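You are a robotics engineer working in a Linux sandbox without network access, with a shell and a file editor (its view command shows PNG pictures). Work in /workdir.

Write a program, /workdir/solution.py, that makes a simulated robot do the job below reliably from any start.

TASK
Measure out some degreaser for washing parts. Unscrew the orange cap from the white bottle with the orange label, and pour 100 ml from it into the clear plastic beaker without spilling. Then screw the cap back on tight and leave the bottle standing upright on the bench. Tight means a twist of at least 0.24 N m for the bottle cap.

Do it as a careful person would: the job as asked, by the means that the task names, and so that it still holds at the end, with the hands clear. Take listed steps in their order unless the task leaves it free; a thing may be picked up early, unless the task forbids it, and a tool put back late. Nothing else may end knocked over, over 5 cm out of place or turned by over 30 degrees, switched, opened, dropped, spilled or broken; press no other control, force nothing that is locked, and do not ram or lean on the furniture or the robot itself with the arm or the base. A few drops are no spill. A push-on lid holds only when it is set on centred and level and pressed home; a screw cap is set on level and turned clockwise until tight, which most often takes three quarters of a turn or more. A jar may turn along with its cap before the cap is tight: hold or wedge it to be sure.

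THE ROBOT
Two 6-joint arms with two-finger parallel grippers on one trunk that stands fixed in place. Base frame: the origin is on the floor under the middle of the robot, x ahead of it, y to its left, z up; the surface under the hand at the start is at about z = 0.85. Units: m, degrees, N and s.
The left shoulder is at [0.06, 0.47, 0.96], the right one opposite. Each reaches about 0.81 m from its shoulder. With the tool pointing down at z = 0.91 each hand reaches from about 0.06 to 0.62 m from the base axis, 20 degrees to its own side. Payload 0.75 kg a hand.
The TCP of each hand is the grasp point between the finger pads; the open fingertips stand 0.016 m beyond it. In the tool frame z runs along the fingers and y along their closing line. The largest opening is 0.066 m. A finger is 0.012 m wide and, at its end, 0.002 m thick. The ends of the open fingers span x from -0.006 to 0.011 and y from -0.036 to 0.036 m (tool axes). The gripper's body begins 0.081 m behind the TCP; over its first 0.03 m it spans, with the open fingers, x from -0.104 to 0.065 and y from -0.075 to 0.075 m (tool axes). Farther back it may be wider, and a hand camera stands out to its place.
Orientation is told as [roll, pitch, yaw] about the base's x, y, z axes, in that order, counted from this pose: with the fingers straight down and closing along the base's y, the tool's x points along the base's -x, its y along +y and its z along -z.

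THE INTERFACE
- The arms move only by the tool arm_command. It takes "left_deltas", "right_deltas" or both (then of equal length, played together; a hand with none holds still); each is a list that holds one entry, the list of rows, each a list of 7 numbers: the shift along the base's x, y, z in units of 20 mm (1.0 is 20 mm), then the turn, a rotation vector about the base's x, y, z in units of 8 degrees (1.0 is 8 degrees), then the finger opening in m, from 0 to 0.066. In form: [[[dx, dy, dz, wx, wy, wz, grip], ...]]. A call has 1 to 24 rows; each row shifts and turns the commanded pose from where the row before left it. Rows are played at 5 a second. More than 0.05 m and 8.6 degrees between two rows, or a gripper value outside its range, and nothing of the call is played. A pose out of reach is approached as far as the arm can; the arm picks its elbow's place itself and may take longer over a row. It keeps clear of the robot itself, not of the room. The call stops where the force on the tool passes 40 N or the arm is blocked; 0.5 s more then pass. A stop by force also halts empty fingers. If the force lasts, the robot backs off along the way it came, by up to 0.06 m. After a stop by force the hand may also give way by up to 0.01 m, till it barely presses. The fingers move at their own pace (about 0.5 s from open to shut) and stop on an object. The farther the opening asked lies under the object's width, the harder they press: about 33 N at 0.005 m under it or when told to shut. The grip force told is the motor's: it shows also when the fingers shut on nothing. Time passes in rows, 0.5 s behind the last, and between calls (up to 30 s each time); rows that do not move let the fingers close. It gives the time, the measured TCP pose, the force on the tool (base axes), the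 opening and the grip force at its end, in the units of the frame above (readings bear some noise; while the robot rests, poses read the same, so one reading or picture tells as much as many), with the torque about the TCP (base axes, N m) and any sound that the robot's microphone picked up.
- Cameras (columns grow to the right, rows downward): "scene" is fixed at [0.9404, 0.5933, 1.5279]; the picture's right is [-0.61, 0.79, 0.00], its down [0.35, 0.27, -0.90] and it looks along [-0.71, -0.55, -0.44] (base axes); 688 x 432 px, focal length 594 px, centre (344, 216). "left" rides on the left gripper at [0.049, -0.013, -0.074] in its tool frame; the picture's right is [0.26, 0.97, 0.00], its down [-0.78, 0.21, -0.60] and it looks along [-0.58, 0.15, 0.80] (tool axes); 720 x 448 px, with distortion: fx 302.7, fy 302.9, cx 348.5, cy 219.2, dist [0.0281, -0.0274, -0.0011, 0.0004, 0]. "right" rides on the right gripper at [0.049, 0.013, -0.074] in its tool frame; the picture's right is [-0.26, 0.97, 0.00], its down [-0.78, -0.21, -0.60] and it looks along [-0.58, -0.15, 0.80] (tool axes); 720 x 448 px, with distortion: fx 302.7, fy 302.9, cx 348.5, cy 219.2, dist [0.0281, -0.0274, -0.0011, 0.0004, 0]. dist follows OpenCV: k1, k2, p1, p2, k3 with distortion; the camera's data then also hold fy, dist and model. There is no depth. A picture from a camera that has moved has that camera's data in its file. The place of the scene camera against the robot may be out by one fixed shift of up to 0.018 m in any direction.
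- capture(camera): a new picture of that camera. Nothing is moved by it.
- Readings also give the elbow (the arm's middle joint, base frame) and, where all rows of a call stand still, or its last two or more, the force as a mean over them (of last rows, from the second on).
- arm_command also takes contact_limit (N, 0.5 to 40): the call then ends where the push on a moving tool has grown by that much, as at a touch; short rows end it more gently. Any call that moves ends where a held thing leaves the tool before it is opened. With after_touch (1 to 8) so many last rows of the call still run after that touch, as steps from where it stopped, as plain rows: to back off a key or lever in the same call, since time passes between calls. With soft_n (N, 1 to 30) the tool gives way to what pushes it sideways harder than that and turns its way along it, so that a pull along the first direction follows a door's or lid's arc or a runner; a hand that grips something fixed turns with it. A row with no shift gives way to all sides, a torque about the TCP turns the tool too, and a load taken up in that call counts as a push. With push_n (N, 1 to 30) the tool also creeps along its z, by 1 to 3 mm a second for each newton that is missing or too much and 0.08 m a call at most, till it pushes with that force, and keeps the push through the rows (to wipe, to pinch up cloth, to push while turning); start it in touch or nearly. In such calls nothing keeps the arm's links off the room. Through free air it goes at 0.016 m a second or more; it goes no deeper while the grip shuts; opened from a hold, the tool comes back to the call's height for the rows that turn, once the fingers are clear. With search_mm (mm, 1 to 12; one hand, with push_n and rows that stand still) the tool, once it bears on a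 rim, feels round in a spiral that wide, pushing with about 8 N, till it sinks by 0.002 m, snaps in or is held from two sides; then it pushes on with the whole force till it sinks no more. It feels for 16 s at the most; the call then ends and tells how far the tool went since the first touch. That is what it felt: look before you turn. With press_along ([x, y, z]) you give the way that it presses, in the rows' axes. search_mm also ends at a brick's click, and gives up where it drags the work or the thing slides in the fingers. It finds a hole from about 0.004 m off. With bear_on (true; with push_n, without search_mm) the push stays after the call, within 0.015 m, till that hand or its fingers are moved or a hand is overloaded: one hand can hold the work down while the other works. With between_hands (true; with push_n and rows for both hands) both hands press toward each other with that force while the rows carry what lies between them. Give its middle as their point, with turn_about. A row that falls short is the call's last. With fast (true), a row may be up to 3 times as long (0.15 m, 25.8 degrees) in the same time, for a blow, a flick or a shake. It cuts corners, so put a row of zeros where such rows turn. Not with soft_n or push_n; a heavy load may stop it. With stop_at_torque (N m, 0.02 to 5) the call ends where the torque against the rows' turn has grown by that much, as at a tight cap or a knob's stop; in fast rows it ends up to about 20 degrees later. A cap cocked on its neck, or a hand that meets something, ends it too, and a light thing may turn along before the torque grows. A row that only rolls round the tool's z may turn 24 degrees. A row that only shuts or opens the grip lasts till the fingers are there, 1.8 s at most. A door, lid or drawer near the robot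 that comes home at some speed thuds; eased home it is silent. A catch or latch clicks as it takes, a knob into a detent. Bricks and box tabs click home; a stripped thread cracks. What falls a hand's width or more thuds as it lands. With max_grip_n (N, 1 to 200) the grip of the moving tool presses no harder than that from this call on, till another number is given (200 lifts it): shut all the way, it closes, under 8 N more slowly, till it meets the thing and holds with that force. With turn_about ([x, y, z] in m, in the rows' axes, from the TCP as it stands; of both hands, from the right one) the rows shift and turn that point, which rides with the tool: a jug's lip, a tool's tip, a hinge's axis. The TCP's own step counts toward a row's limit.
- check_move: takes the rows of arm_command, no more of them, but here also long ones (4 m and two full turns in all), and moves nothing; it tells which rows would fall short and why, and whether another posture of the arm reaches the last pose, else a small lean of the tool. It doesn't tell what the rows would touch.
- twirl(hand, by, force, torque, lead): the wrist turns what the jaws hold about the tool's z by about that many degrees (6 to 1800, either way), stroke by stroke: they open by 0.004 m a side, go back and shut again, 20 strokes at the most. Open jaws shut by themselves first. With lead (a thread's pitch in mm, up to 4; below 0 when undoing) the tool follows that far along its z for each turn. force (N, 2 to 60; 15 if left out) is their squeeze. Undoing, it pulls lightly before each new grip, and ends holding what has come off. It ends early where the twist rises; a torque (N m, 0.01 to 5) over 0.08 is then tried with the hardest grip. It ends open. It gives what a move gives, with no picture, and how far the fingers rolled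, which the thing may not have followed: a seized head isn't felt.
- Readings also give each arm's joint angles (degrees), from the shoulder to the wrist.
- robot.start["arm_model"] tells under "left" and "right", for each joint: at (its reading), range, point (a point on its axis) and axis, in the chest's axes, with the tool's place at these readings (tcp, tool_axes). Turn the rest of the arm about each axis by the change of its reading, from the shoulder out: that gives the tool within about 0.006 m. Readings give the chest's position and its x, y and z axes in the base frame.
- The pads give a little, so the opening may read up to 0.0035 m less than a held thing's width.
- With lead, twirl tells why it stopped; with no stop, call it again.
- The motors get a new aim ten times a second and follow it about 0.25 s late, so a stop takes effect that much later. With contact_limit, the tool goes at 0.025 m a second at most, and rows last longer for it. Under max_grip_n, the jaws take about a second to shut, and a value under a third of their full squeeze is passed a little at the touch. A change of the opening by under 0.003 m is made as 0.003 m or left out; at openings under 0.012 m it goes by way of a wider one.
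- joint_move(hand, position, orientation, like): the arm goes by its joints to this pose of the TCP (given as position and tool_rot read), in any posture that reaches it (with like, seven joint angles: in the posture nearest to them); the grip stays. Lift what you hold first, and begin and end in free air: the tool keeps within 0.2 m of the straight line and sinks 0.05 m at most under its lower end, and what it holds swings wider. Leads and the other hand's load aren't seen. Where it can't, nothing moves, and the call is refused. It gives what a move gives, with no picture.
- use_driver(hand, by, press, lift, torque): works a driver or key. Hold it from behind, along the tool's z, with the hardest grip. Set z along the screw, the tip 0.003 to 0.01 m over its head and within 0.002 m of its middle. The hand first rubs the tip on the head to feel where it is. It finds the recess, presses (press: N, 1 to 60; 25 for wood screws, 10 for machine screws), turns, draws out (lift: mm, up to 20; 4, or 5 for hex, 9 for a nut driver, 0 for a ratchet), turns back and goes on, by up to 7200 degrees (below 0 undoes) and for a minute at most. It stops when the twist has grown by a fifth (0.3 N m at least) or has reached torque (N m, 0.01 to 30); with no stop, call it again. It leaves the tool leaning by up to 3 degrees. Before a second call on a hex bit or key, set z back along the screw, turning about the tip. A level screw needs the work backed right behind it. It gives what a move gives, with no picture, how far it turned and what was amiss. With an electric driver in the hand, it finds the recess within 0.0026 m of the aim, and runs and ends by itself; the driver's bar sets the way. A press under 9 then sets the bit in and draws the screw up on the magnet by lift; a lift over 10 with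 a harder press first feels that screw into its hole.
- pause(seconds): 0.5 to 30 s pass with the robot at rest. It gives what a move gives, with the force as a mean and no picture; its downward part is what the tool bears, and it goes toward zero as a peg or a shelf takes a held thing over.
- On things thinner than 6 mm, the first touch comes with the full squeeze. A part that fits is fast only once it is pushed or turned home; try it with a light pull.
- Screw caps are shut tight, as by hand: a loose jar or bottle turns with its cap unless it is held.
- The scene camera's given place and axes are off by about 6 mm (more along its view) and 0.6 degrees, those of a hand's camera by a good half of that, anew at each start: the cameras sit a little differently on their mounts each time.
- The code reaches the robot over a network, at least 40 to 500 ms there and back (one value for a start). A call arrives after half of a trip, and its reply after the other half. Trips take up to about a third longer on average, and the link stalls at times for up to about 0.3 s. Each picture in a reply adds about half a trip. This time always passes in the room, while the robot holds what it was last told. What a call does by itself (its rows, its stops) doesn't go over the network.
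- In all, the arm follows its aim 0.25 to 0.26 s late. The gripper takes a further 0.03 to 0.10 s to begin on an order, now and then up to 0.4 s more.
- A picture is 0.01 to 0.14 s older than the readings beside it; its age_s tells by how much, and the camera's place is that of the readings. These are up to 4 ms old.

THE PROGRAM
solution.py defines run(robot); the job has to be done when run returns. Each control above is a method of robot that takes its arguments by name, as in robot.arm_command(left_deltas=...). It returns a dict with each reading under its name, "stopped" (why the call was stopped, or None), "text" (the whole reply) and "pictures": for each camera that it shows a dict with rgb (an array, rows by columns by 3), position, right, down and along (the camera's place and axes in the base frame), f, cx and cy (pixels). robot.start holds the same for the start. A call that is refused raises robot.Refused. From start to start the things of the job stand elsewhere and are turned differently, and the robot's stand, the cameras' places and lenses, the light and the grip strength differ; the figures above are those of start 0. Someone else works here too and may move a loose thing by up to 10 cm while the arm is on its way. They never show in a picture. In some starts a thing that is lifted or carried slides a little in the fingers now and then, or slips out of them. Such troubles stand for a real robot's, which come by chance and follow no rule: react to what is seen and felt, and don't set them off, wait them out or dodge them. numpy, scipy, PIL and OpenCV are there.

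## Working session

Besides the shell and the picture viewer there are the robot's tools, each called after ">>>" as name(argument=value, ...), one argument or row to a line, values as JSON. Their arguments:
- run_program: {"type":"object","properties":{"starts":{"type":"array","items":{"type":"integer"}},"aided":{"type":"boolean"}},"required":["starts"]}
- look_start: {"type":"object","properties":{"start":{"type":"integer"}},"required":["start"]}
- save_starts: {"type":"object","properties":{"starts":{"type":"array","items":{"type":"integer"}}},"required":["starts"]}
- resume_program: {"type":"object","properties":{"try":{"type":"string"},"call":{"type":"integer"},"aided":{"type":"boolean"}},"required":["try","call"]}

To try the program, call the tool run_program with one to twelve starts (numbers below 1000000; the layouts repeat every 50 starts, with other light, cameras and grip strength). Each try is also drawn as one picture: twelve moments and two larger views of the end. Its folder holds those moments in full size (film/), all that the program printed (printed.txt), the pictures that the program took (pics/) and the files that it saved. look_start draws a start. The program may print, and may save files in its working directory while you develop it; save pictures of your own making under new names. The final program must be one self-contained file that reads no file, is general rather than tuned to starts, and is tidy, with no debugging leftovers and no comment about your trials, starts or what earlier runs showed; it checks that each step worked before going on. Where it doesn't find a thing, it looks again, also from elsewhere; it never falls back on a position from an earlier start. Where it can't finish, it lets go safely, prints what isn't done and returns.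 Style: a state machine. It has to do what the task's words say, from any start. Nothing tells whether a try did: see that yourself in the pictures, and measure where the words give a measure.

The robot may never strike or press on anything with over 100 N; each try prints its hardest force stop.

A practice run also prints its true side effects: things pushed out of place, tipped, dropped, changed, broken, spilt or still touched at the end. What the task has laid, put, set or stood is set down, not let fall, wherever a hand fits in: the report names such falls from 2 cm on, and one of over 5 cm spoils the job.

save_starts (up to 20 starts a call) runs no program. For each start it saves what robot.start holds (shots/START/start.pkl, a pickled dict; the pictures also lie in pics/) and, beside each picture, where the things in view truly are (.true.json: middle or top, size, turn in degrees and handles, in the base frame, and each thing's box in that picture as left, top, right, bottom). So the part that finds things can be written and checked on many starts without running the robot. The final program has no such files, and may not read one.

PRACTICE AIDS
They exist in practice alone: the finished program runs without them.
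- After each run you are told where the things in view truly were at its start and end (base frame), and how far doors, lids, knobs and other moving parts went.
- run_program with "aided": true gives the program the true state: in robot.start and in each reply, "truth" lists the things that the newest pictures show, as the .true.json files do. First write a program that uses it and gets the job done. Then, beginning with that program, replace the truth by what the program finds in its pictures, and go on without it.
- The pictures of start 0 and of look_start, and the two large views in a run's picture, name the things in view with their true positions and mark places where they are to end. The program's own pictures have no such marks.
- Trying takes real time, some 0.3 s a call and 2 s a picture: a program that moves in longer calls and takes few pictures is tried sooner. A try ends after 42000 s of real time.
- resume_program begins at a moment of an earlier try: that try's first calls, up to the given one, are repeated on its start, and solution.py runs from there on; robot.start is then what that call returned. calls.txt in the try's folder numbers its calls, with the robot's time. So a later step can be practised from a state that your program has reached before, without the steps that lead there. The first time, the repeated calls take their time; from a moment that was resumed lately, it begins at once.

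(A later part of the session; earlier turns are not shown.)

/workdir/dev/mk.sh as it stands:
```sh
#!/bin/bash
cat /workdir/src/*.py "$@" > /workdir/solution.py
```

```bash
cd /workdir && sed -n 1,450p src/g_job.py
```

```text
# ---------------------------------------------------------------- the job

CAP_GRIP, BENCH_GRIP, CAP_PLAY, MOST_LEAN = 0.001, 0.0055, 0.0025, 6.5
BODY_WIDTHS, BOTTLE_WIDTHS, CAP_WIDTHS = (0.056, 0.067), (0.022, 0.067), (0.026, 0.037)
SAFE_TILT, LAST_TILT, PULSE, STOP_LAG = 58.0, 106.0, 5.0, 1.8
HOOK_TILT, HOOK_SHIFT = 8.0, 0.0045
TIGHT, FIRM, LEAST_TURN = 0.29, 0.36, 200
WATCH_RAY = (-0.25, 0.05, 1.0)
WATCHES = (((0.26, 0.34, 1.26), (0.45, 0.03, 0.93)), ((0.30, 0.20, 1.28), (0.45, -0.20, 0.90)),
           ((0.28, 0.40, 1.30), (0.45, 0.18, 0.93)), ((0.38, 0.28, 1.22), (0.42, -0.08, 0.90)))
MOST_VISITS = {"survey": 6, "fetch": 2, "straddle": 8, "regrip": 6, "bring": 24, "unscrew": 6,
               "lay_cap": 4, "seek_cap": 3, "pick_cap": 7, "seat": 5, "tighten": 7, "let_go": 3}
MOST_POURS = 5


class Job:
    """The state machine. Each state is a method that checks its own work and returns the next state.

    Each arm reads the same spot differently. Places are kept as the right arm reads them.
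    """

    def __init__(self, robot):
        self.rig = Rig(robot)
        self.left, self.right = self.rig.left, self.rig.right
        self.visits = Counter()
        self.bench = BENCH            # its height as the scene camera sees it
        self.bottle = None            # the bottle where it stands, or last stood
        self.beaker_at = None         # the middle of the beaker's rim
        self.edge = None              # the x of the bench's front edge
        self.to_room = np.zeros(3)    # from the right arm's places to the scene camera's
        self.to_left = None           # from the right arm's places to the left arm's
        self.azimuth = None           # from where the right hand holds the standing bottle
        self.held = None              # the bottle in the right tool's frame
        self.girth = None             # the opening with which it was taken; it shrinks as the bottle comes to lean
        self.aloft = self.stood = False  # whether it is off the bench, and whether it has been brought to a stand
        self.cap = None               # the cap in the left tool's frame, told as the bottle that it would close
        self.lying = None             # the cap's place on the bench as the left arm reads it, told alike
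        self.mouth = None             # the bottle as the left camera last saw it
        self.beaker = None            # the beaker as the left camera last saw it
        self.rim = None               # where the rim has proved to be while pouring
        self.way = None               # from where the right hand pours
        self.tilt = self.reached = 0.0  # the bottle's tilt now, and when it last poured
        self.dry = 0.0                # the tint of the beaker's wall before anything went in
        self.level = self.volume = 0.0  # what the beaker last showed, and last showed at rest
        self.flow = 0.0
        self.turned, self.idle = 0.0, 0.0  # how far the cap is screwed on, and the twist while it turned freely
        self.opened = self.dosed = self.tight = self.standing = False

    def run(self):
        state = self.survey
        while state:
            name = state.__name__
            self.visits[name] += 1
            try:
                state = state() if self.visits[name] <= MOST_VISITS.get(name, 12) else self.give_up
            except Setback as setback:
                print(f"{name}: {setback}")
                state = self.take_stock
        self.report()

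    @property
    def to_pour(self):
        """After too many failed pours the bottle is at least closed again."""
        return not self.dosed and self.visits["carry"] < MOST_POURS

    @property
    def unmoved(self):
        """Whether the capped bottle stands as it was found. Once carried it may lean, and is no mark to measure from."""
        return not (self.opened or self.aloft or self.stood)

    @property
    def astride(self):
        """Whether the right fingers are round the bottle's body. Even open they rub on it, enough to lift it."""
        grip = self.bottle and self.right.pose.p - self.bottle.p
        return grip is not None and norm(grip[:2]) < 0.03 and grip[2] < BODY[2][0]

    # ------------------------------------------------------------ looking

    def watch(self, number=0):
        """Takes the left hand up and out of the way, to where it overlooks the bench."""
        eye, point = WATCHES[number]
        goal = gazing(np.array(eye), point, WATCH_RAY, (-1, 0, 0))
        if norm(goal.p - self.left.pose.p) > 0.03:
            self.left.swing_to(goal)

    def park(self):
        """Takes the left hand to its side, first up and back from what it is close to."""
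        left, way = self.left, PARK.p - self.left.pose.p
        if norm(way) > 0.04:
            with suppress(Setback):
                left.go(left.pose.shifted(0.2 * way + np.clip(1.09 - left.pose.p[2], 0, 0.06) * UP), 0.02, 0.02, 2)
            left.swing_to(PARK)

    def views(self):
        """Pictures to search in, from ever more places."""
        yield self.rig.scene()
        for number in range(len(WATCHES)):
            self.watch(number)
            yield self.left.look()
            if number % 2:
                yield self.rig.scene()

    def find_both(self, view, near=None):
        """The capped bottle and the beaker, or None for each. The scene camera tells distance best by the bench's height."""
        bottle, beaker = find_bottle(view) if self.unmoved else None, find_beaker(view, near)
        if view.on_hand:
            return bottle, beaker
        if bottle and beaker:
            self.bench = (bottle.p[2] + beaker.p[2]) / 2
        return bottle and grounded(view, bottle, CAP_MIDDLE, self.bench), beaker and grounded(view, beaker, RIM, self.bench)

    def survey(self):
        self.watch()
        self.stood, bottle, beaker, gap = False, None, None, None
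        for view in self.views():
            seen, seen_beaker = self.find_both(view)
            bottle, beaker, gap = bottle or seen, beaker or seen_beaker, gap or seen and edge_gap(view, seen)
            if bottle and beaker and gap:
                self.bottle = Pose([*(bottle.at(CAP_MIDDLE) - self.to_room)[:2], BENCH])
                self.beaker_at, self.edge = beaker.at(RIM) - self.to_room, self.bottle.p[0] - gap
                self.watch()
                return self.approach
        missing = "the bottle" if bottle is None else "the beaker" if beaker is None else "the bench's edge"
        raise Setback(f"{missing} is not to be seen")

    def look_round(self):
        """Looks where the beaker and the bench's edge are, measured from the bottle. What is hidden is taken to have stayed."""
        measured = False
        for look in (self.rig.scene, self.left.look):
            view = look()
            bottle, beaker = self.find_both(view, self.beaker_at + self.to_room)
            shift = self.to_room
            if bottle and norm((bottle.at(CAP_MIDDLE) - self.bottle.at(CAP_MIDDLE))[:2]) < 0.07:
                shift, gap = (bottle.at(CAP_MIDDLE) - self.bottle.at(CAP_MIDDLE)) * [1, 1, 0], edge_gap(view, bottle)
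                if gap and not measured and abs(self.bottle.p[0] - gap - self.edge) < 0.05:
                    self.edge, measured = self.bottle.p[0] - gap, True
            if not view.on_hand:
                self.beaker_at, self.to_room = self.beaker_at + self.to_room - shift, shift
            if beaker:
                self.beaker_at = beaker.at(RIM) - shift
                if measured or not self.unmoved:
                    return

    # ------------------------------------------------------------ taking the bottle

    def hover(self, azimuth, height, back, within):
        """Brings the right hand to a place by the bottle and looks. Returns how far the top was from where it was thought."""
        cap = self.bottle.at(CAP_MIDDLE)
        goal = side_grip(cap, azimuth, cap[2] - BENCH - CAP_MIDDLE + height, back)
        self.right.go(goal.turned(swing(UP, self.bottle.axis)), 0.02 if back else 0.01, within, 6)
        seen = (track_open_bottle if self.opened else track_bottle)(self.right.look(), self.bottle)
        if seen is None:
            raise Setback("the right hand does not see the bottle")
        self.bottle = seen if back < 0.1 else Pose(seen.at(CAP_MIDDLE) - CAP_MIDDLE * UP)
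        return norm(seen.at(CAP_MIDDLE) - cap)

    def approach(self):
        """Looks at the bottle from well before it and chooses the way to it."""
        if self.right.read("joint angles")[5] > 0:
            self.right.flip_to(Pose([0.42, -0.27, 1.11], pointing(28, 0)))
        straight = bearing(self.bottle.p - SHOULDER["right"]) - 8
        self.right.go(side_grip(self.bottle.p, straight, 0.245, 0.2), 0.04, 0.02)
        self.hover(straight, 0.18, 0.2, 0.008)
        if not self.choose_way():
            return self.fetch
        return self.straddle if self.hover(self.azimuth, 0.175, 0.08, 0.004) < 0.025 else self.approach

    def choose_way(self):
        self.look_round()
        way = berth(self.bottle.p, self.beaker_at)
        if way:
            self.azimuth = way[1]
        return way is not None

    def fetch(self):
        """Where the right hand has no way to the bottle, the left one carries it by its cap to a better place."""
        left, seen = self.left, Pose([*(self.bottle.p + self.to_room)[:2], BENCH])
        shift = (stand_for(self.bottle.p, self.beaker_at, self.edge, self.to_room)[0] - self.bottle.p) * [1, 1, 0]
        axes = cap_grip(seen.p, seen.p + shift)
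        left.swing_to(before_cap(seen, axes))
        for back in (0.04, 0.02, 0.0, 0.0):
            seen = self.sight_cap(seen)
            left.go(Pose(seen.at(CAP_TOP - 0.004) - back * axes[:, 2], axes), 0.008, 0.002)
        left.grip(0.0)
        if not left.holds(CAP_WIDTHS):
            raise Setback("the left hand missed the cap")
        left.rise(0.018)
        left.go(left.pose.shifted(shift), 0.012, 0.008)
        left.land()
        self.free_left()
        left.go(left.pose.shifted(-0.06 * axes[:, 2]), 0.015, 0.02, 1)
        return self.survey

    def straddle(self):
        """The bottle is as wide as the open fingers, so they go round its neck and slide down over the shoulder."""
        if not self.opened and not self.choose_way():
            return self.approach
        miss = self.hover(self.azimuth, 0.175, 0.08, 0.004)
        if miss > 0.012:
            return self.straddle if miss < 0.03 or self.opened else self.approach
        self.hover(self.azimuth, 0.170, 0.0, 0.003)
        for _ in range(3):
            if self.hover(self.azimuth, 0.150, 0.0, 0.0015) < 0.002:
                break
        return self.grasp

    def grasp(self):
        right = self.right
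        start, neck = right.pose, self.bottle.at(0.150)
        for drop in (0.023, 0.150 - GRIP_HEIGHT):
            right.go(Pose(neck - drop * UP, start.R), 0.005, 0.003, 3)
        return self.shut_right

    def lean(self):
        """How far the top of the bottle leans away from the right hand that holds it on the bench."""
        tool, capped = self.right.pose, not self.opened
        seen = find_leaning(self.rig.scene(), tool.p + self.to_room + (self.bench - self.bottle.p[2]) * UP, self.held.p[0], capped)
        if seen is None:
            held = find_hold(self.right.look(), capped)
            seen = held and tool @ held
        return 90 - angle(seen.axis, heading(bearing(tool.axis))) if seen else 0.0

    def straighten(self):
        """Moves the right hand till the bottle stands over its foot. False if the foot slides along instead."""
        right, last = self.right, math.inf
        for _ in range(4):
            lean = self.lean()
            if not 0.7 * MOST_LEAN < abs(lean) < last - 2:
                break
            right.nudge(-math.radians(lean) * self.held.p[0] * heading(bearing(right.pose.axis)), pace=0.004)
            last = abs(lean)
        return abs(lean) < MOST_LEAN

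    def regrip(self):
        """The bottle has slid in the fingers and may lean. Now that it stands they right it, open and follow it down."""
        print("the bottle has shifted in the fingers")
        right = self.right
        right.ease(-0.005)
        straight = self.straighten()
        right.ease(0.008)
        right.grip(OPEN)
        if not straight:
            self.straighten()
        right.go(right.pose.shifted(min(self.bottle.p[2] + GRIP_HEIGHT + 0.003 - right.pose.p[2], 0) * UP), 0.005, 0.003, 3)
        return self.shut_right

    def shut_right(self):
        right, self.held = self.right, None
        right.ease(0.008)
        right.grip(0.0)
        if not right.holds(BODY_WIDTHS):
            raise Setback("the right hand has no good hold of the bottle")
        self.girth = right.width
        self.note_standing()
        return self.bring

    def note_standing(self):
        """Takes the bottle to stand on the bench between the right fingers."""
        pose, floor = self.right.pose, self.bottle.p[2]
        self.aloft, self.held = False, grip_at(pose.p[2] - floor)
        self.bottle = Pose([*(pose @ self.held).p[:2], floor], self.bottle.R)

    def check_hold(self):
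        """Whether the right fingers are still on the bottle's body. Up on its shoulder, their opening tells how high."""
        if not self.right.holds(BOTTLE_WIDTHS):
            raise Setback("the bottle is not in the right hand")
        if not self.right.holds(BODY_WIDTHS):
            self.held = grip_at(np.interp(self.right.width, (0.030, BODY_WIDTHS[0]), (0.168, 0.140)))
        return self.right.holds(BODY_WIDTHS)

    def shifted(self):
        """Whether the standing bottle has slid or turned in the right fingers since they took it."""
        if self.held.p[0] > GOOD_GRIP or self.right.width < self.girth - 0.0018:
            return True
        return self.stood and self.visits["regrip"] < 3 and abs(self.lean()) > MOST_LEAN

    def need_hold(self):
        if not self.check_hold() or self.held.p[0] > HIGHEST_GRIP:
            raise Setback("the bottle has slid down too far")

    # ------------------------------------------------------------ moving the bottle

    def clearance(self, tool):
        """How far the right hand and the bottle in it would be from the beaker."""
        return gap_to(self.beaker_at, tool.place(np.vstack([HAND_SHAPE, self.held.place(surface(BODY))])))

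    def lift(self):
        """Takes the bottle off the bench. Far out the shoulder is too weak for that, so the bottle is slid in first."""
        arm, height, self.aloft = self.right, self.right.pose.p[2], True
        for _ in range(7):
            inward = bearing(SHOULDER["right"] - arm.pose.p)
            ways = [0.016 * heading(inward + off) for off in (0, 25, -25, 50, -50)]
            ways = [way for way in ways if self.clearance(arm.pose.shifted(way)) > 0.01
                    and (way[0] > -0.003 or arm.pose.p[0] + way[0] > self.edge + LEAST_GAP)]
            while (strain(arm.pose) < 1 or not ways) and arm.aim.p[2] - arm.pose.p[2] < 0.06:
                if not arm.nudge(0.012 * UP, pace=0.006):
                    break
                if arm.pose.p[2] > height + 0.008:
                    return
            self.need_hold()
            if not ways:
                break
            arm.ease(0.03)
            arm.nudge(ways[0], pace=0.004)
        raise Setback("the right arm does not lift the bottle")

    def haul(self, goal, pace):
        """Carries the bottle through free air. The stretched arm's friction may read as a push, so a stop is not final."""
        for _ in range(3):
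            with suppress(Setback):
                return self.right.go(goal, pace, 0.008, 3)
            self.check_hold()
            pace = 0.006
        self.right.go(goal, pace, 0.008, 3)

    def bring(self):
        """Stands the bottle where the left hand reaches its top from above."""
        if not self.aloft and self.shifted():
            return self.regrip
        self.look_round()
        to_left = self.to_room if self.to_left is None else self.to_left
        place, azimuth = stand_for(self.bottle.p, self.beaker_at, self.edge, to_left)
        inside = self.bottle.p[0] > self.edge + LEAST_GAP - 0.006 and stretch_to(self.bottle.p + to_left) < MOST_STRETCH + 0.01
        if self.stood and inside and self.clearance(holding(self.bottle, self.azimuth, self.held)) > 0.003:
            place, azimuth = self.bottle.p, self.azimuth
        shift = (place - self.bottle.p) * [1, 1, 0]
        if norm(shift) > 0.005 and not self.aloft:
            self.lift()
        if self.aloft:
            self.bottle = self.bottle.turned(turn((azimuth - self.azimuth) * UP)).shifted(shift)
            self.azimuth = azimuth
            self.set_down()
            return self.bring
        if not self.opened:
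            return self.centre
        if self.to_pour:
            return self.lay_cap if self.cap else self.carry
        return self.offer if self.cap else self.pick_cap

    def set_down(self):
        """Carries the bottle to its stand, just over the bench or high where the beaker is in the way, and lands it."""
        self.check_hold()
        start, low = self.right.pose, holding(self.bottle.shifted(0.02 * UP), self.azimuth, self.held)
        if start.p[2] > low.p[2] + 0.04 or min(map(self.clearance, between(start, low, 8))) < 0.012:
            high = low.shifted((RIM + 0.02) * UP)
            self.haul(start.shifted(max(high.p[2] - start.p[2], 0) * UP), 0.01)
            self.haul(high, 0.015)
            self.haul(low.shifted(0.025 * UP), 0.008)
        else:
            self.haul(low, 0.015)
        self.right.land()
        self.check_hold()
        self.note_standing()
        self.stood = True

    # ------------------------------------------------------------ taking the cap off

    def in_line(self, bottle, height):
        """The left tool's pose on the bottle's axis at some height, rolled as it is now."""
        now = self.left.pose
        return Pose(bottle.at(height), swing(now.axis, -bottle.axis) @ now.R)

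    def sight_cap(self, guess):
        seen = (find_lying_cap if self.opened else track_cap)(self.left.look(), guess)
        if seen is None:
            raise Setback("the left hand does not see the cap")
        if self.opened:
            self.lying = seen
        else:
            self.mouth = seen
        return seen

    def centre(self):
        """Brings the open left hand over the cap."""
        place = np.r_[(self.bottle.p + (self.to_room if self.to_left is None else self.to_left))[:2], BENCH]
        azimuth = bearing(place - SHOULDER["left"])
        self.left.swing_to(Pose(place + (CAP_TOP + 0.075) * UP - 0.02 * heading(azimuth), pointing(azimuth, 82)))
        seen = self.sight_cap(Pose(place))
        known, self.to_left = self.to_left is not None, seen.at(CAP_TOP) - CAP_TOP * UP - self.bottle.p
        if not known and room("left", self.in_line(seen, CAP_TOP + 0.04)) < 12:
            self.stood = False
            return self.bring
        self.left.go(self.in_line(seen, CAP_TOP + 0.04), 0.015, 0.004)
        return self.unscrew if self.to_pour else self.retake

    def close_in(self, seen):
        """Gets the open left fingers round the cap, deep enough to keep it but short of what is under it."""
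        left = self.left
        for tries_left in reversed(range(9)):
            seen = self.sight_cap(seen)
            goal = self.in_line(seen, CAP_TOP + (BENCH_GRIP if self.opened else CAP_GRIP))
            miss = left.pose.inverse.place(goal.p)
            slack = 1 if tries_left > 1 else 2
            if miss[2] > 0.027:
                left.go(self.in_line(seen, CAP_TOP + 0.022), 0.01, 0.003)
            elif abs(miss[2]) > slack * CAP_PLAY or norm(miss[:2]) > 0.005 or angle(goal.axis, left.pose.axis) > slack * 1.3:
                left.settle(goal, 0.002)
            elif norm(miss[:2]) > slack * 0.0015:
                left.steer(goal.p - left.pose.p)
            else:
                return seen
        raise Setback("the left hand does not get round the cap")

    def take_cap(self, guess, wrist):
        """Shuts the left hand on the cap, along its axis and with the wrist at some angle."""
        left, self.cap = self.left, None
        if left.opening != OPEN:
            left.grip(OPEN)
        left.roll(left.wrist - wrist)
        seen = self.close_in(guess)
        cap = left.pose.inverse @ seen
        left.grip(0.0)
        if not left.holds(CAP_WIDTHS):
            left.grip(OPEN)
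            raise Setback("the left hand missed the cap")
        self.cap = cap

    def pull_cap(self):
        """Lifts the cap gently. Where it holds on to the bottle, the hand goes back down."""
        left = self.left
        start, bottle_height = left.pose, self.right.pose.p[2]
        for _ in range(8):
            left.nudge(-0.008 * start.axis, pace=0.004)
            if self.right.pose.p[2] > bottle_height + 0.004 or not left.holds(CAP_WIDTHS):
                break
            if left.pose.p[2] > start.p[2] + 0.02:
                self.opened, self.mouth = True, start @ self.cap
                self.lying = self.beside_bottle()
                self.sight_mouth(0.008)
                left.go(left.pose.shifted(0.04 * UP), 0.015, 0.015)
                return True
        if left.holds(CAP_WIDTHS):
            left.go(start, 0.005, 0.002)
        return False

    def unscrew(self):
        """Turns the cap as far as the wrist goes. If it doesn't come off then, it gets another turn."""
        self.take_cap(self.mouth, -WRIST_END)
        self.left.roll(-2 * WRIST_END, -0.0025, 15)
        if not self.pull_cap():
            return self.unscrew
        return self.lay_cap if self.to_pour else self.offer

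    def past_cap(self):
        """A picture of the left camera, with the cap in the fingers masked out. Notes where the cap has shifted."""
        view = self.left.look()
        if not self.left.holds(CAP_WIDTHS):
            raise Setback("the cap is not in the left hand")
```

```bash
cd /workdir && sed -n 451,900p src/g_job.py
```

```text
        fingers, view.hidden = view.hidden, np.zeros_like(view.hidden)
        cap, (sure,) = refind(view, view.tool @ self.cap, loose_cap, CAP_MIDDLE, 0.003, 1.0)
        if sure > 0.5:
            self.cap = self.cap.shifted(view.tool.inverse.place(cap.at(CAP_MIDDLE)) - self.cap.at(CAP_MIDDLE))
        if sure < 0.7:
            other, (surer,) = refind(view, view.tool @ self.cap, loose_cap, CAP_MIDDLE, 0.012, 20)
            if surer > max(sure + 0.05, 0.65):
                cap, self.cap = other, view.tool.inverse @ other
        view.hidden = fingers
        view.hide(cap.place(surface(CAP)), 2)
        return view

    def sight_mouth(self, slide):
        seen = track_open_bottle(self.past_cap(), self.mouth, slide)
        if seen is None:
            raise Setback("the left hand does not see the open bottle")
        self.mouth = seen

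    # ------------------------------------------------------------ the cap on the bench

    def beside_bottle(self):
        """A place for the cap on the bench's free front, with room for the left hand. The bottle shows which way is up."""
        place = np.array([self.edge + SAFE_GAP, self.bottle.p[1] + 0.19, self.bottle.p[2]]) + self.to_left
        return Pose(place - CAP[0][0] * self.mouth.axis, self.mouth.R)

    def over_place(self):
        """Takes the left hand, higher than the bottle, over the cap's place. Returns its pose down there."""
        left, things = self.left, (self.bottle.place(surface(BODY + NECK)), self.right.pose.place(HAND_SHAPE),
                                   surface(BEAKER) + self.beaker_at - RIM * UP)
        tool = way_down(self.lying, np.vstack(things) + self.to_left)
        high = tool.shifted(OVER_BOTTLE * UP)
        left.go(left.pose.shifted(max(high.p[2] - left.pose.p[2], 0) * UP), 0.02, 0.02, 2)
        left.swing_to(high)
        return tool

    def lay_cap(self):
        """Sets the cap down, so that it is safe while the left hand is busy watching."""
        left = self.left
        left.go(self.over_place().shifted(0.02 * UP), 0.02, 0.005)
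        left.land(0.0035)
        if not left.holds(CAP_WIDTHS):
            raise Setback("the cap is not in the left hand")
        left.ease(0.004)
        self.lying = self.lying.shifted((left.pose @ self.cap).at(CAP_MIDDLE) - self.lying.at(CAP_MIDDLE))
        self.free_left()
        self.sight_cap(self.lying)
        return self.carry

    def seek_cap(self):
        """Looks for the cap all over the bench."""
        for view in self.views():
            shift = np.zeros(3) if view.on_hand else self.to_room - self.to_left + (self.bench - self.bottle.p[2]) * UP
            guess = self.lying.shifted(shift)
            seen = find_lying_cap(view, guess)
            if seen:
                self.lying = grounded(view, seen, CAP_MIDDLE, guess.p[2]).shifted(-shift)
                return self.pick_cap
        raise Setback("the cap is not to be seen")

    def pick_cap(self):
        left, last = self.left, self.lying
        left.grip(OPEN)
        self.over_place()
        view = left.look()
        seen = find_lying_cap(view, last)
        if seen is None:
            return self.seek_cap
        self.lying = grounded(view, seen, CAP_MIDDLE, last.p[2])
        if norm(self.lying.p - last.p) > 0.03:
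            return self.pick_cap
        if hollowness(view, seen) > 0.2:
            print("the cap lies upside down")
            return self.give_up
        left.go(self.in_line(self.lying, CAP_TOP + 0.045), 0.02, 0.004)
        self.take_cap(self.lying, left.wrist)
        left.go(left.pose.shifted(OVER_BOTTLE * UP), 0.015, 0.015)
        self.past_cap()
        return self.offer

    # ------------------------------------------------------------ pouring

    def over_beaker(self, tilt, rise=0.0):
        return tipped(self.rim, self.way, tilt, self.held).shifted(rise * UP)

    def carry(self):
        """Takes the open bottle upright to a place over the beaker."""
        self.left.swing_to(PARK)
        self.look_round()
        self.rim = np.array([*self.beaker_at[:2], self.bottle.p[2] + RIM])
        self.way = pour_way(self.rim, self.held, self.edge)
        self.lift()
        start, goal = self.right.pose, self.over_beaker(0, 0.035)
        self.haul(Pose([*(start.p - 0.015 * unit(start.p - SHOULDER["right"]))[:2], goal.p[2]], start.R), 0.01)
        self.need_hold()
        self.haul(goal, 0.015)
        return self.take_aim

    def sight_beaker(self, view, still):
        """Finds the beaker anew. If it is farther off than 'still' it has been moved, and the rim's place follows."""
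        seen = track_beaker(view, self.beaker)
        if seen is None:
            raise Setback("the left hand does not see the beaker")
        shift, self.beaker = (seen.at(RIM) - self.beaker.at(RIM)) * [1, 1, 0], seen
        if norm(shift) > still:
            self.rim, self.beaker_at, self.dry = self.rim + shift, self.beaker_at + shift, 0.0
        return norm(shift) > still

    def sight_spout(self, view, *slides):
        """Measures the rim's place from the bottle's mouth, if the picture shows it."""
        read, level = self.right.pose @ self.held, swing(UP, self.beaker.axis)
        guess = read.turned(level, self.rim).shifted(self.beaker.at(RIM) - self.rim)
        for slide in slides if view.shows(view.project(guess.at(MOUTH)), 15) else ():
            seen, (ring, white, *_) = refind(view, guess, open_bottle, MOUTH, slide)
            if ring > 0.7 and white > 0.5:
                self.rim = read.at(MOUTH) - level.T @ (seen.at(MOUTH) - self.beaker.at(RIM))
                return True
        return False

    def take_aim(self):
        """Tilts the bottle short of pouring and sets it over the beaker, as one picture shows both."""
        self.beaker = Pose([*(self.beaker_at + self.to_room)[:2], BENCH])
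        self.left.grip(0.0)
        self.left.swing_to(lookout(self.beaker.at(0.075), 0.37, 36))
        if self.sight_beaker(self.left.look(), 0.045):
            return self.follow_beaker
        for tilt in (20, 40, SAFE_TILT):
            self.tilt = tilt
            self.right.go(self.over_beaker(tilt, 0.025), 0.012, 0.008, 2)
        self.held = find_hold(self.right.look(), False) or self.held
        self.need_hold()
        sightings, still = 0, 0.015
        for elevation in (30, 37, 25, 33):
            view = self.left.look()
            if self.sight_beaker(view, still):
                return self.follow_beaker
            if self.sight_spout(view, *((0.015, 0.04) if sightings else (0.06, 0.025))):
                self.right.go(self.over_beaker(self.tilt), 0.008, 0.004)
                sightings, still = sightings + 1, 0.015
                if sightings == 2:
                    break
            else:
                self.left.go(lookout(self.beaker.at(0.075), 0.35, elevation), 0.012, 0.006)
                still = 0.03
        if not sightings:
            raise Setback("the left hand does not see the bottle's mouth")
        self.left.go(lookout(self.beaker.at(0.035), 0.27, 33), 0.012, 0.006)
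        view = self.left.look()
        if self.sight_beaker(view, 0.03):
            raise Setback("the beaker was moved")
        if self.level:
            return self.resume
        self.dry = wall_tint(view, self.beaker)
        return self.pour

    def follow_beaker(self):
        print("the beaker was moved")
        self.set_upright()
        self.park()
        self.way = pour_way(self.rim, self.held, self.edge)
        self.haul(self.over_beaker(0, 0.035), 0.012)
        return self.take_aim

    def tip(self, tilt):
        """Rolls the bottle to some tilt and keeps its mouth over the beaker."""
        miss = self.over_beaker(tilt).p - self.right.pose.p
        spin, self.tilt = (self.tilt - tilt) * self.right.aim.axis, tilt
        if not self.right.nudge(miss * (norm(miss) > 0.005), spin, 0.01):
            raise Setback("the right arm was stopped while pouring")

    def rock(self, spins):
        """Tilts the bottle by the wrist alone, by so many degrees in each row."""
        if not self.right.follow([(np.zeros(3), -spin * self.right.aim.axis) for spin in spins]):
            raise Setback("the right arm was stopped while pouring")
        self.tilt += sum(spins)

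    def gauge(self):
        """Reads the level, and keeps track of the beaker and the bottle's mouth."""
        view = self.left.look(0)
        self.need_hold()
        if self.sight_beaker(view, 0.012):
            raise Setback("the beaker was moved")
        volume = volume_of(wall_tint(view, self.beaker) - self.dry)
        self.level = volume or self.level
        self.sight_spout(view, 0.012, 0.035)
        return volume

    def pour(self):
        """Tilts on while the level rises too slowly. The stream makes waves, so it is stopped well short of the dose."""
        marks, unread = [], 0
        now = tipped_at = self.rig.time
        while self.tilt < LAST_TILT:
            volume = self.gauge()
            tilt = self.reached = self.tilt
            cycle, now = self.rig.time - now, self.rig.time
            unread = unread + 1 if marks and not volume else 0
            self.flow = 8.0
            if volume:
                marks = [mark for mark in marks if mark[0] > now - 6.5] + [(now, volume)]
                if len(marks) > 2:
                    times, volumes = np.transpose(marks)
                    self.flow, volume = np.polyfit(times - now, volumes, 1)
            if unread > 1 or volume + (STOP_LAG + cycle) * np.clip(self.flow, 3.5, 10) > DOSE - 8:
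                self.rock([-PULSE / 2] * 2)
                return self.top_up
            if not marks:
                tilt, tipped_at = tilt + max((88 - tilt) / 8, min(0.6 * cycle, 1.1)), now
            elif self.flow < 2.4 and now > tipped_at + 5:
                tilt, tipped_at = tilt + 1, now
            self.tip(tilt)
        raise Setback("the bottle gives no more")

    def resume(self):
        """Goes on with a pour that was broken off, from a little short of its tilt."""
        goal, self.flow = self.reached - PULSE - 1.5, 0.0
        while self.tilt < goal:
            self.tip(min(self.tilt + 4, goal))
            self.gauge()
        return self.top_up

    def top_up(self):
        """Reads the calm level and adds what is missing in pulses. 'gain' is what a pulse of full length is thought to give."""
        gain, share = 3.2 * np.clip(self.flow, 4, 10), 0.0
        for _ in range(14):
            self.rig.call("pause", seconds=2.0)
            volume = self.gauge()
            if volume < self.volume - 15:
                raise Setback("the level is not to be read")
            if share:
                gain = max(0.6 * (volume - self.volume) / share, 0.5 * gain)
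            self.volume, missing = volume, DOSE - volume
            if missing < 2:
                self.dosed = True
                return self.put_back
            if missing > 40:
                self.tip(self.tilt + PULSE)
                return self.pour
            self.tip(self.tilt + np.clip((missing - gain) / 18, 0.3 * (gain < missing), 1))
            rows = int(np.clip(16 * missing / max(gain, 7) - 2, 0, 14))
            share, self.reached = (rows + 2) / 16, self.tilt + PULSE
            self.rock([PULSE / 5] * 5 + [0] * rows + [-PULSE / 5] * 5)
        raise Setback("the level does not reach the dose")

    def set_upright(self):
        """The right hand needs room for this, so the left one leaves as soon as nothing can run out."""
        for tilt in (75, 66, SAFE_TILT, 40, 20, 0):
            if tilt < self.tilt:
                if tilt < SAFE_TILT:
                    self.park()
                self.right.go(self.over_beaker(tilt, min(0.001 * (85 - tilt), 0.03)), 0.012, 0.008, 2)
                self.tilt = tilt

    def put_back(self):
        self.set_upright()
        self.park()
        return self.bring

    # ------------------------------------------------------------ putting the cap on

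    def over_mouth(self, lift):
        """The left tool's pose with the cap in line with the bottle and so far over its seat."""
        cap = self.left.pose @ self.cap
        tool = self.left.pose.turned(swing(cap.axis, self.mouth.axis), cap.at(CAP_MIDDLE))
        return tool.shifted(self.mouth.at(CAP_MIDDLE + lift) - cap.at(CAP_MIDDLE))

    def cap_gap(self):
        """How high the cap in the left hand is over its seat."""
        return float((self.left.pose @ self.cap).at(CAP_MIDDLE)[2] - self.mouth.at(CAP_MIDDLE)[2])

    def offer(self):
        """Brings the cap over the mouth, with the wrist wound back. Each further try looks from another side."""
        left, self.mouth = self.left, Pose(self.bottle.p + self.to_left)
        azimuth = bearing(self.mouth.p - SHOULDER["left"])
        aside = 0.02 * heading(110 * self.visits["offer"]) * (self.visits["offer"] > 1)
        left.swing_to(Pose(self.mouth.at(CAP_TOP + 0.075) - 0.015 * heading(azimuth) + aside, pointing(azimuth, 82, -WRIST_END + 15)))
        left.roll(left.wrist - WRIST_END)
        self.sight_mouth(0.03)
        left.go(self.over_mouth(0.045), 0.012, 0.004)
        self.sight_mouth(0.008)
        self.to_left = self.mouth.at(CAP_TOP) - CAP_TOP * UP - self.bottle.p
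        return self.seat

    def hook(self, low):
        """Lowers the cap aslant, with its skirt beyond one side of the neck, draws it back against the neck and levels it."""
        left = self.left
        goal = self.over_mouth(0.022)
        goal = goal.turned(turn(HOOK_TILT * np.cross(UP, low)), (goal @ self.cap).at(CAP[0][0])).shifted(HOOK_SHIFT * low)
        left.go(goal, 0.008, 0.002)
        left.steer(goal.p - left.pose.p)
        left.nudge((0.007 - self.cap_gap()) * UP, pace=0.003)
        left.rub(-0.010 * low, 0.003)
        goal = self.over_mouth(self.cap_gap() - 0.008)
        left.nudge(goal.p - left.pose.p, turn_of(goal.R @ left.pose.R.T), 0.003)

    def seat(self):
        """Gets the cap down over the neck. Where it stays on the rim, the next try is from another side."""
        left = self.left
        for attempt in range(3):
            left.roll(left.wrist - WRIST_END)
            left.go(self.over_mouth(0.028), 0.008, 0.002)
            self.sight_mouth(0.005)
            self.hook(heading(bearing(left.pose.p - SHOULDER["left"]) + 90 + 120 * attempt))
            self.past_cap()
            if self.cap_gap() < 0.0075:
                self.opened, self.turned = False, 0.0
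                return self.retake
            left.rise(0.012)
        raise Setback("the cap does not go onto the neck")

    def retake(self):
        """Lets the cap settle on the neck and takes it anew, in line with the bottle."""
        self.take_cap(self.mouth, WRIST_END)
        self.left.ease(-0.002)
        return self.tighten

    def tighten(self):
        """Screws the cap down till the twist rises, then on in small steps till it is firm or the wrist is at its end."""
        left, start, free = self.left, self.left.wrist, True
        if not self.turned:
            left.roll(40, 0.0004)
            self.idle = float(np.clip(left.twist, 0.03, 0.08))
            free = left.roll(160, 0.0015, 14, stop_at_torque=0.2)
        if free:
            left.roll(left.wrist + WRIST_END - 12, 0.0008, 2.5, stop_at_torque=0.12)
        twists, twist = [0.0], 0.0
        while left.wrist > -WRIST_END - 5 and twist < FIRM and len(twists) < 20:
            left.roll(1.5)
            twists.append(left.twist - self.idle)
            twist = np.mean(twists[-2:])
        self.turned += start - left.wrist
        if not left.holds(CAP_WIDTHS):
            raise Setback("the left hand slipped off the cap")
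        if twist > (TIGHT if len(twists) == 20 else FIRM):
            self.tight = self.turned > LEAST_TURN
            if not self.tight and self.visits["seat"] < 3:
                print("the cap has jammed on its thread")
                return self.unscrew
            return self.let_go
        if max(twists) < 0.1 and self.pull_cap():
            print("the cap has not taken its thread")
            return self.offer
        return self.retake

    # ------------------------------------------------------------ letting go

    def free_left(self):
        """Opens the left hand and takes it up from the bottle."""
        left, self.cap = self.left, None
        left.grip(OPEN)
        if left.pose.p[2] < BENCH + CAP_TOP + 0.06:
            left.go(left.pose.shifted(0.06 * UP), 0.012, 0.01)

    def raise_right(self, height):
        """Opens the right hand and lets it slide up the bottle to some height over its foot."""
        self.right.grip(OPEN)
        self.held = None
        self.right.rise(self.bottle.p[2] + height - self.right.pose.p[2])

    def withdraw_right(self):
        right = self.right
        if norm((right.pose.p - self.bottle.p)[:2]) < 0.06:
            self.raise_right(0.163)
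            right.go(right.pose.shifted(0.03 * UP - 0.1 * right.pose.axis), 0.015, 0.03, 1)

    def let_go(self):
        """The open right fingers still rub on the bottle, so the left hand holds it down while they slide off upward."""
        with suppress(Setback):
            self.raise_right(0.138)
        if self.astride:
            raise Setback("the right hand does not slide off the bottle")
        self.free_left()
        self.withdraw_right()
        seen = self.sight_cap(Pose(self.bottle.p + self.to_left))
        self.standing = angle(seen.axis, UP) < 15
        self.left.swing_to(PARK)
        return None

    # ------------------------------------------------------------ setbacks

    def take_stock(self):
        """Stops any flow, sees what each hand still holds and goes on with what is left to do."""
        left, right = self.left, self.right
        if self.held and right.opening == 0 and not right.holds(BOTTLE_WIDTHS):
            print("the bottle has slipped from the right hand")
            self.bottle = Pose([*right.pose.p[:2], self.bottle.p[2]])
            self.held, self.aloft, self.stood, self.tilt = None, False, False, 0.0
        if self.tilt > 70:
            self.rock([-4] * 3)
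        self.set_upright()
        if self.tight:
            return self.let_go
        if self.opened and self.cap and not left.holds(CAP_WIDTHS):
            print("the cap has slipped from the left hand")
            self.cap = None
        if not self.opened:
            if self.held is None and left.holds(CAP_WIDTHS):
                left.land()
            self.free_left()
        if self.held and right.opening == 0:
            return self.put_back
        if self.astride and right.opening == OPEN:
            return self.shut_right
        if self.bottle:
            self.withdraw_right()
        return self.straddle if self.opened else self.survey

    def give_up(self):
        """Sets down what the hands hold, opens them and takes them away as far as the bottle stays put."""
        with suppress(Setback):
            if self.aloft:
                self.put_back()
        with suppress(Setback):
            if self.aloft:
                self.set_down()
        with suppress(Setback):
            if self.opened and self.left.holds(CAP_WIDTHS):
                self.lay_cap()
        with suppress(Setback):
            if self.held and not self.aloft:
                self.right.grip(OPEN)
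        with suppress(Setback):
            self.free_left()
            self.park()
        with suppress(Setback):
            if self.bottle and not (self.aloft or self.astride):
                self.withdraw_right()

    def report(self):
        checks = ((self.dosed, f"the dose is not poured (about {self.level:.0f} ml are in the beaker)"),
                  (self.volume < 1.1 * DOSE, f"too much was poured (about {self.volume:.0f} ml)"),
                  (self.tight, "the cap is not screwed back on tight"),
                  (self.standing, "the bottle was not seen standing free"))
        faults = [text for good, text in checks if not good]
        print("Not done: " + "; ".join(faults) if faults else f"Done: about {self.volume:.0f} ml poured, cap tight, bottle standing")


def run(robot):
    Job(robot).run()
```

```bash
cd /workdir && dev/mk.sh && python3 -m py_compile solution.py && python3 /tmp/unused.py; grep -nE "open\(|imwrite|pickle|truth|hook\.py|np\.save" solution.py; wc -l solution.py; md5sum solution.py; cp solution.py dev/solution_ctx14a.py; ls runs | sed 's/.*_start//' | sort -n | uniq | tr '\n' ' '
```

```text
unused defs ['__init__', '__matmul__']
unused attrs []
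138 1991
1991 solution.py
7d328bd221d9df9a25b32e9e0ebb84c0  solution.py
0 1 2 3 4 5 6 7 8 9 10 11 12 13 14 15 16 17 18 19 20 21 22 23 24 25 26 27 28 29 30 31 32 33 34 35 36 37 38 39 40 41 42 43 44 45 46 47 48 49 54 55 57 58 63 65 72 80 103 105 109 113 116 119 122 126 127 128 130 137 200 201 203 206 207 210 213 216 222 226 228 232 
```

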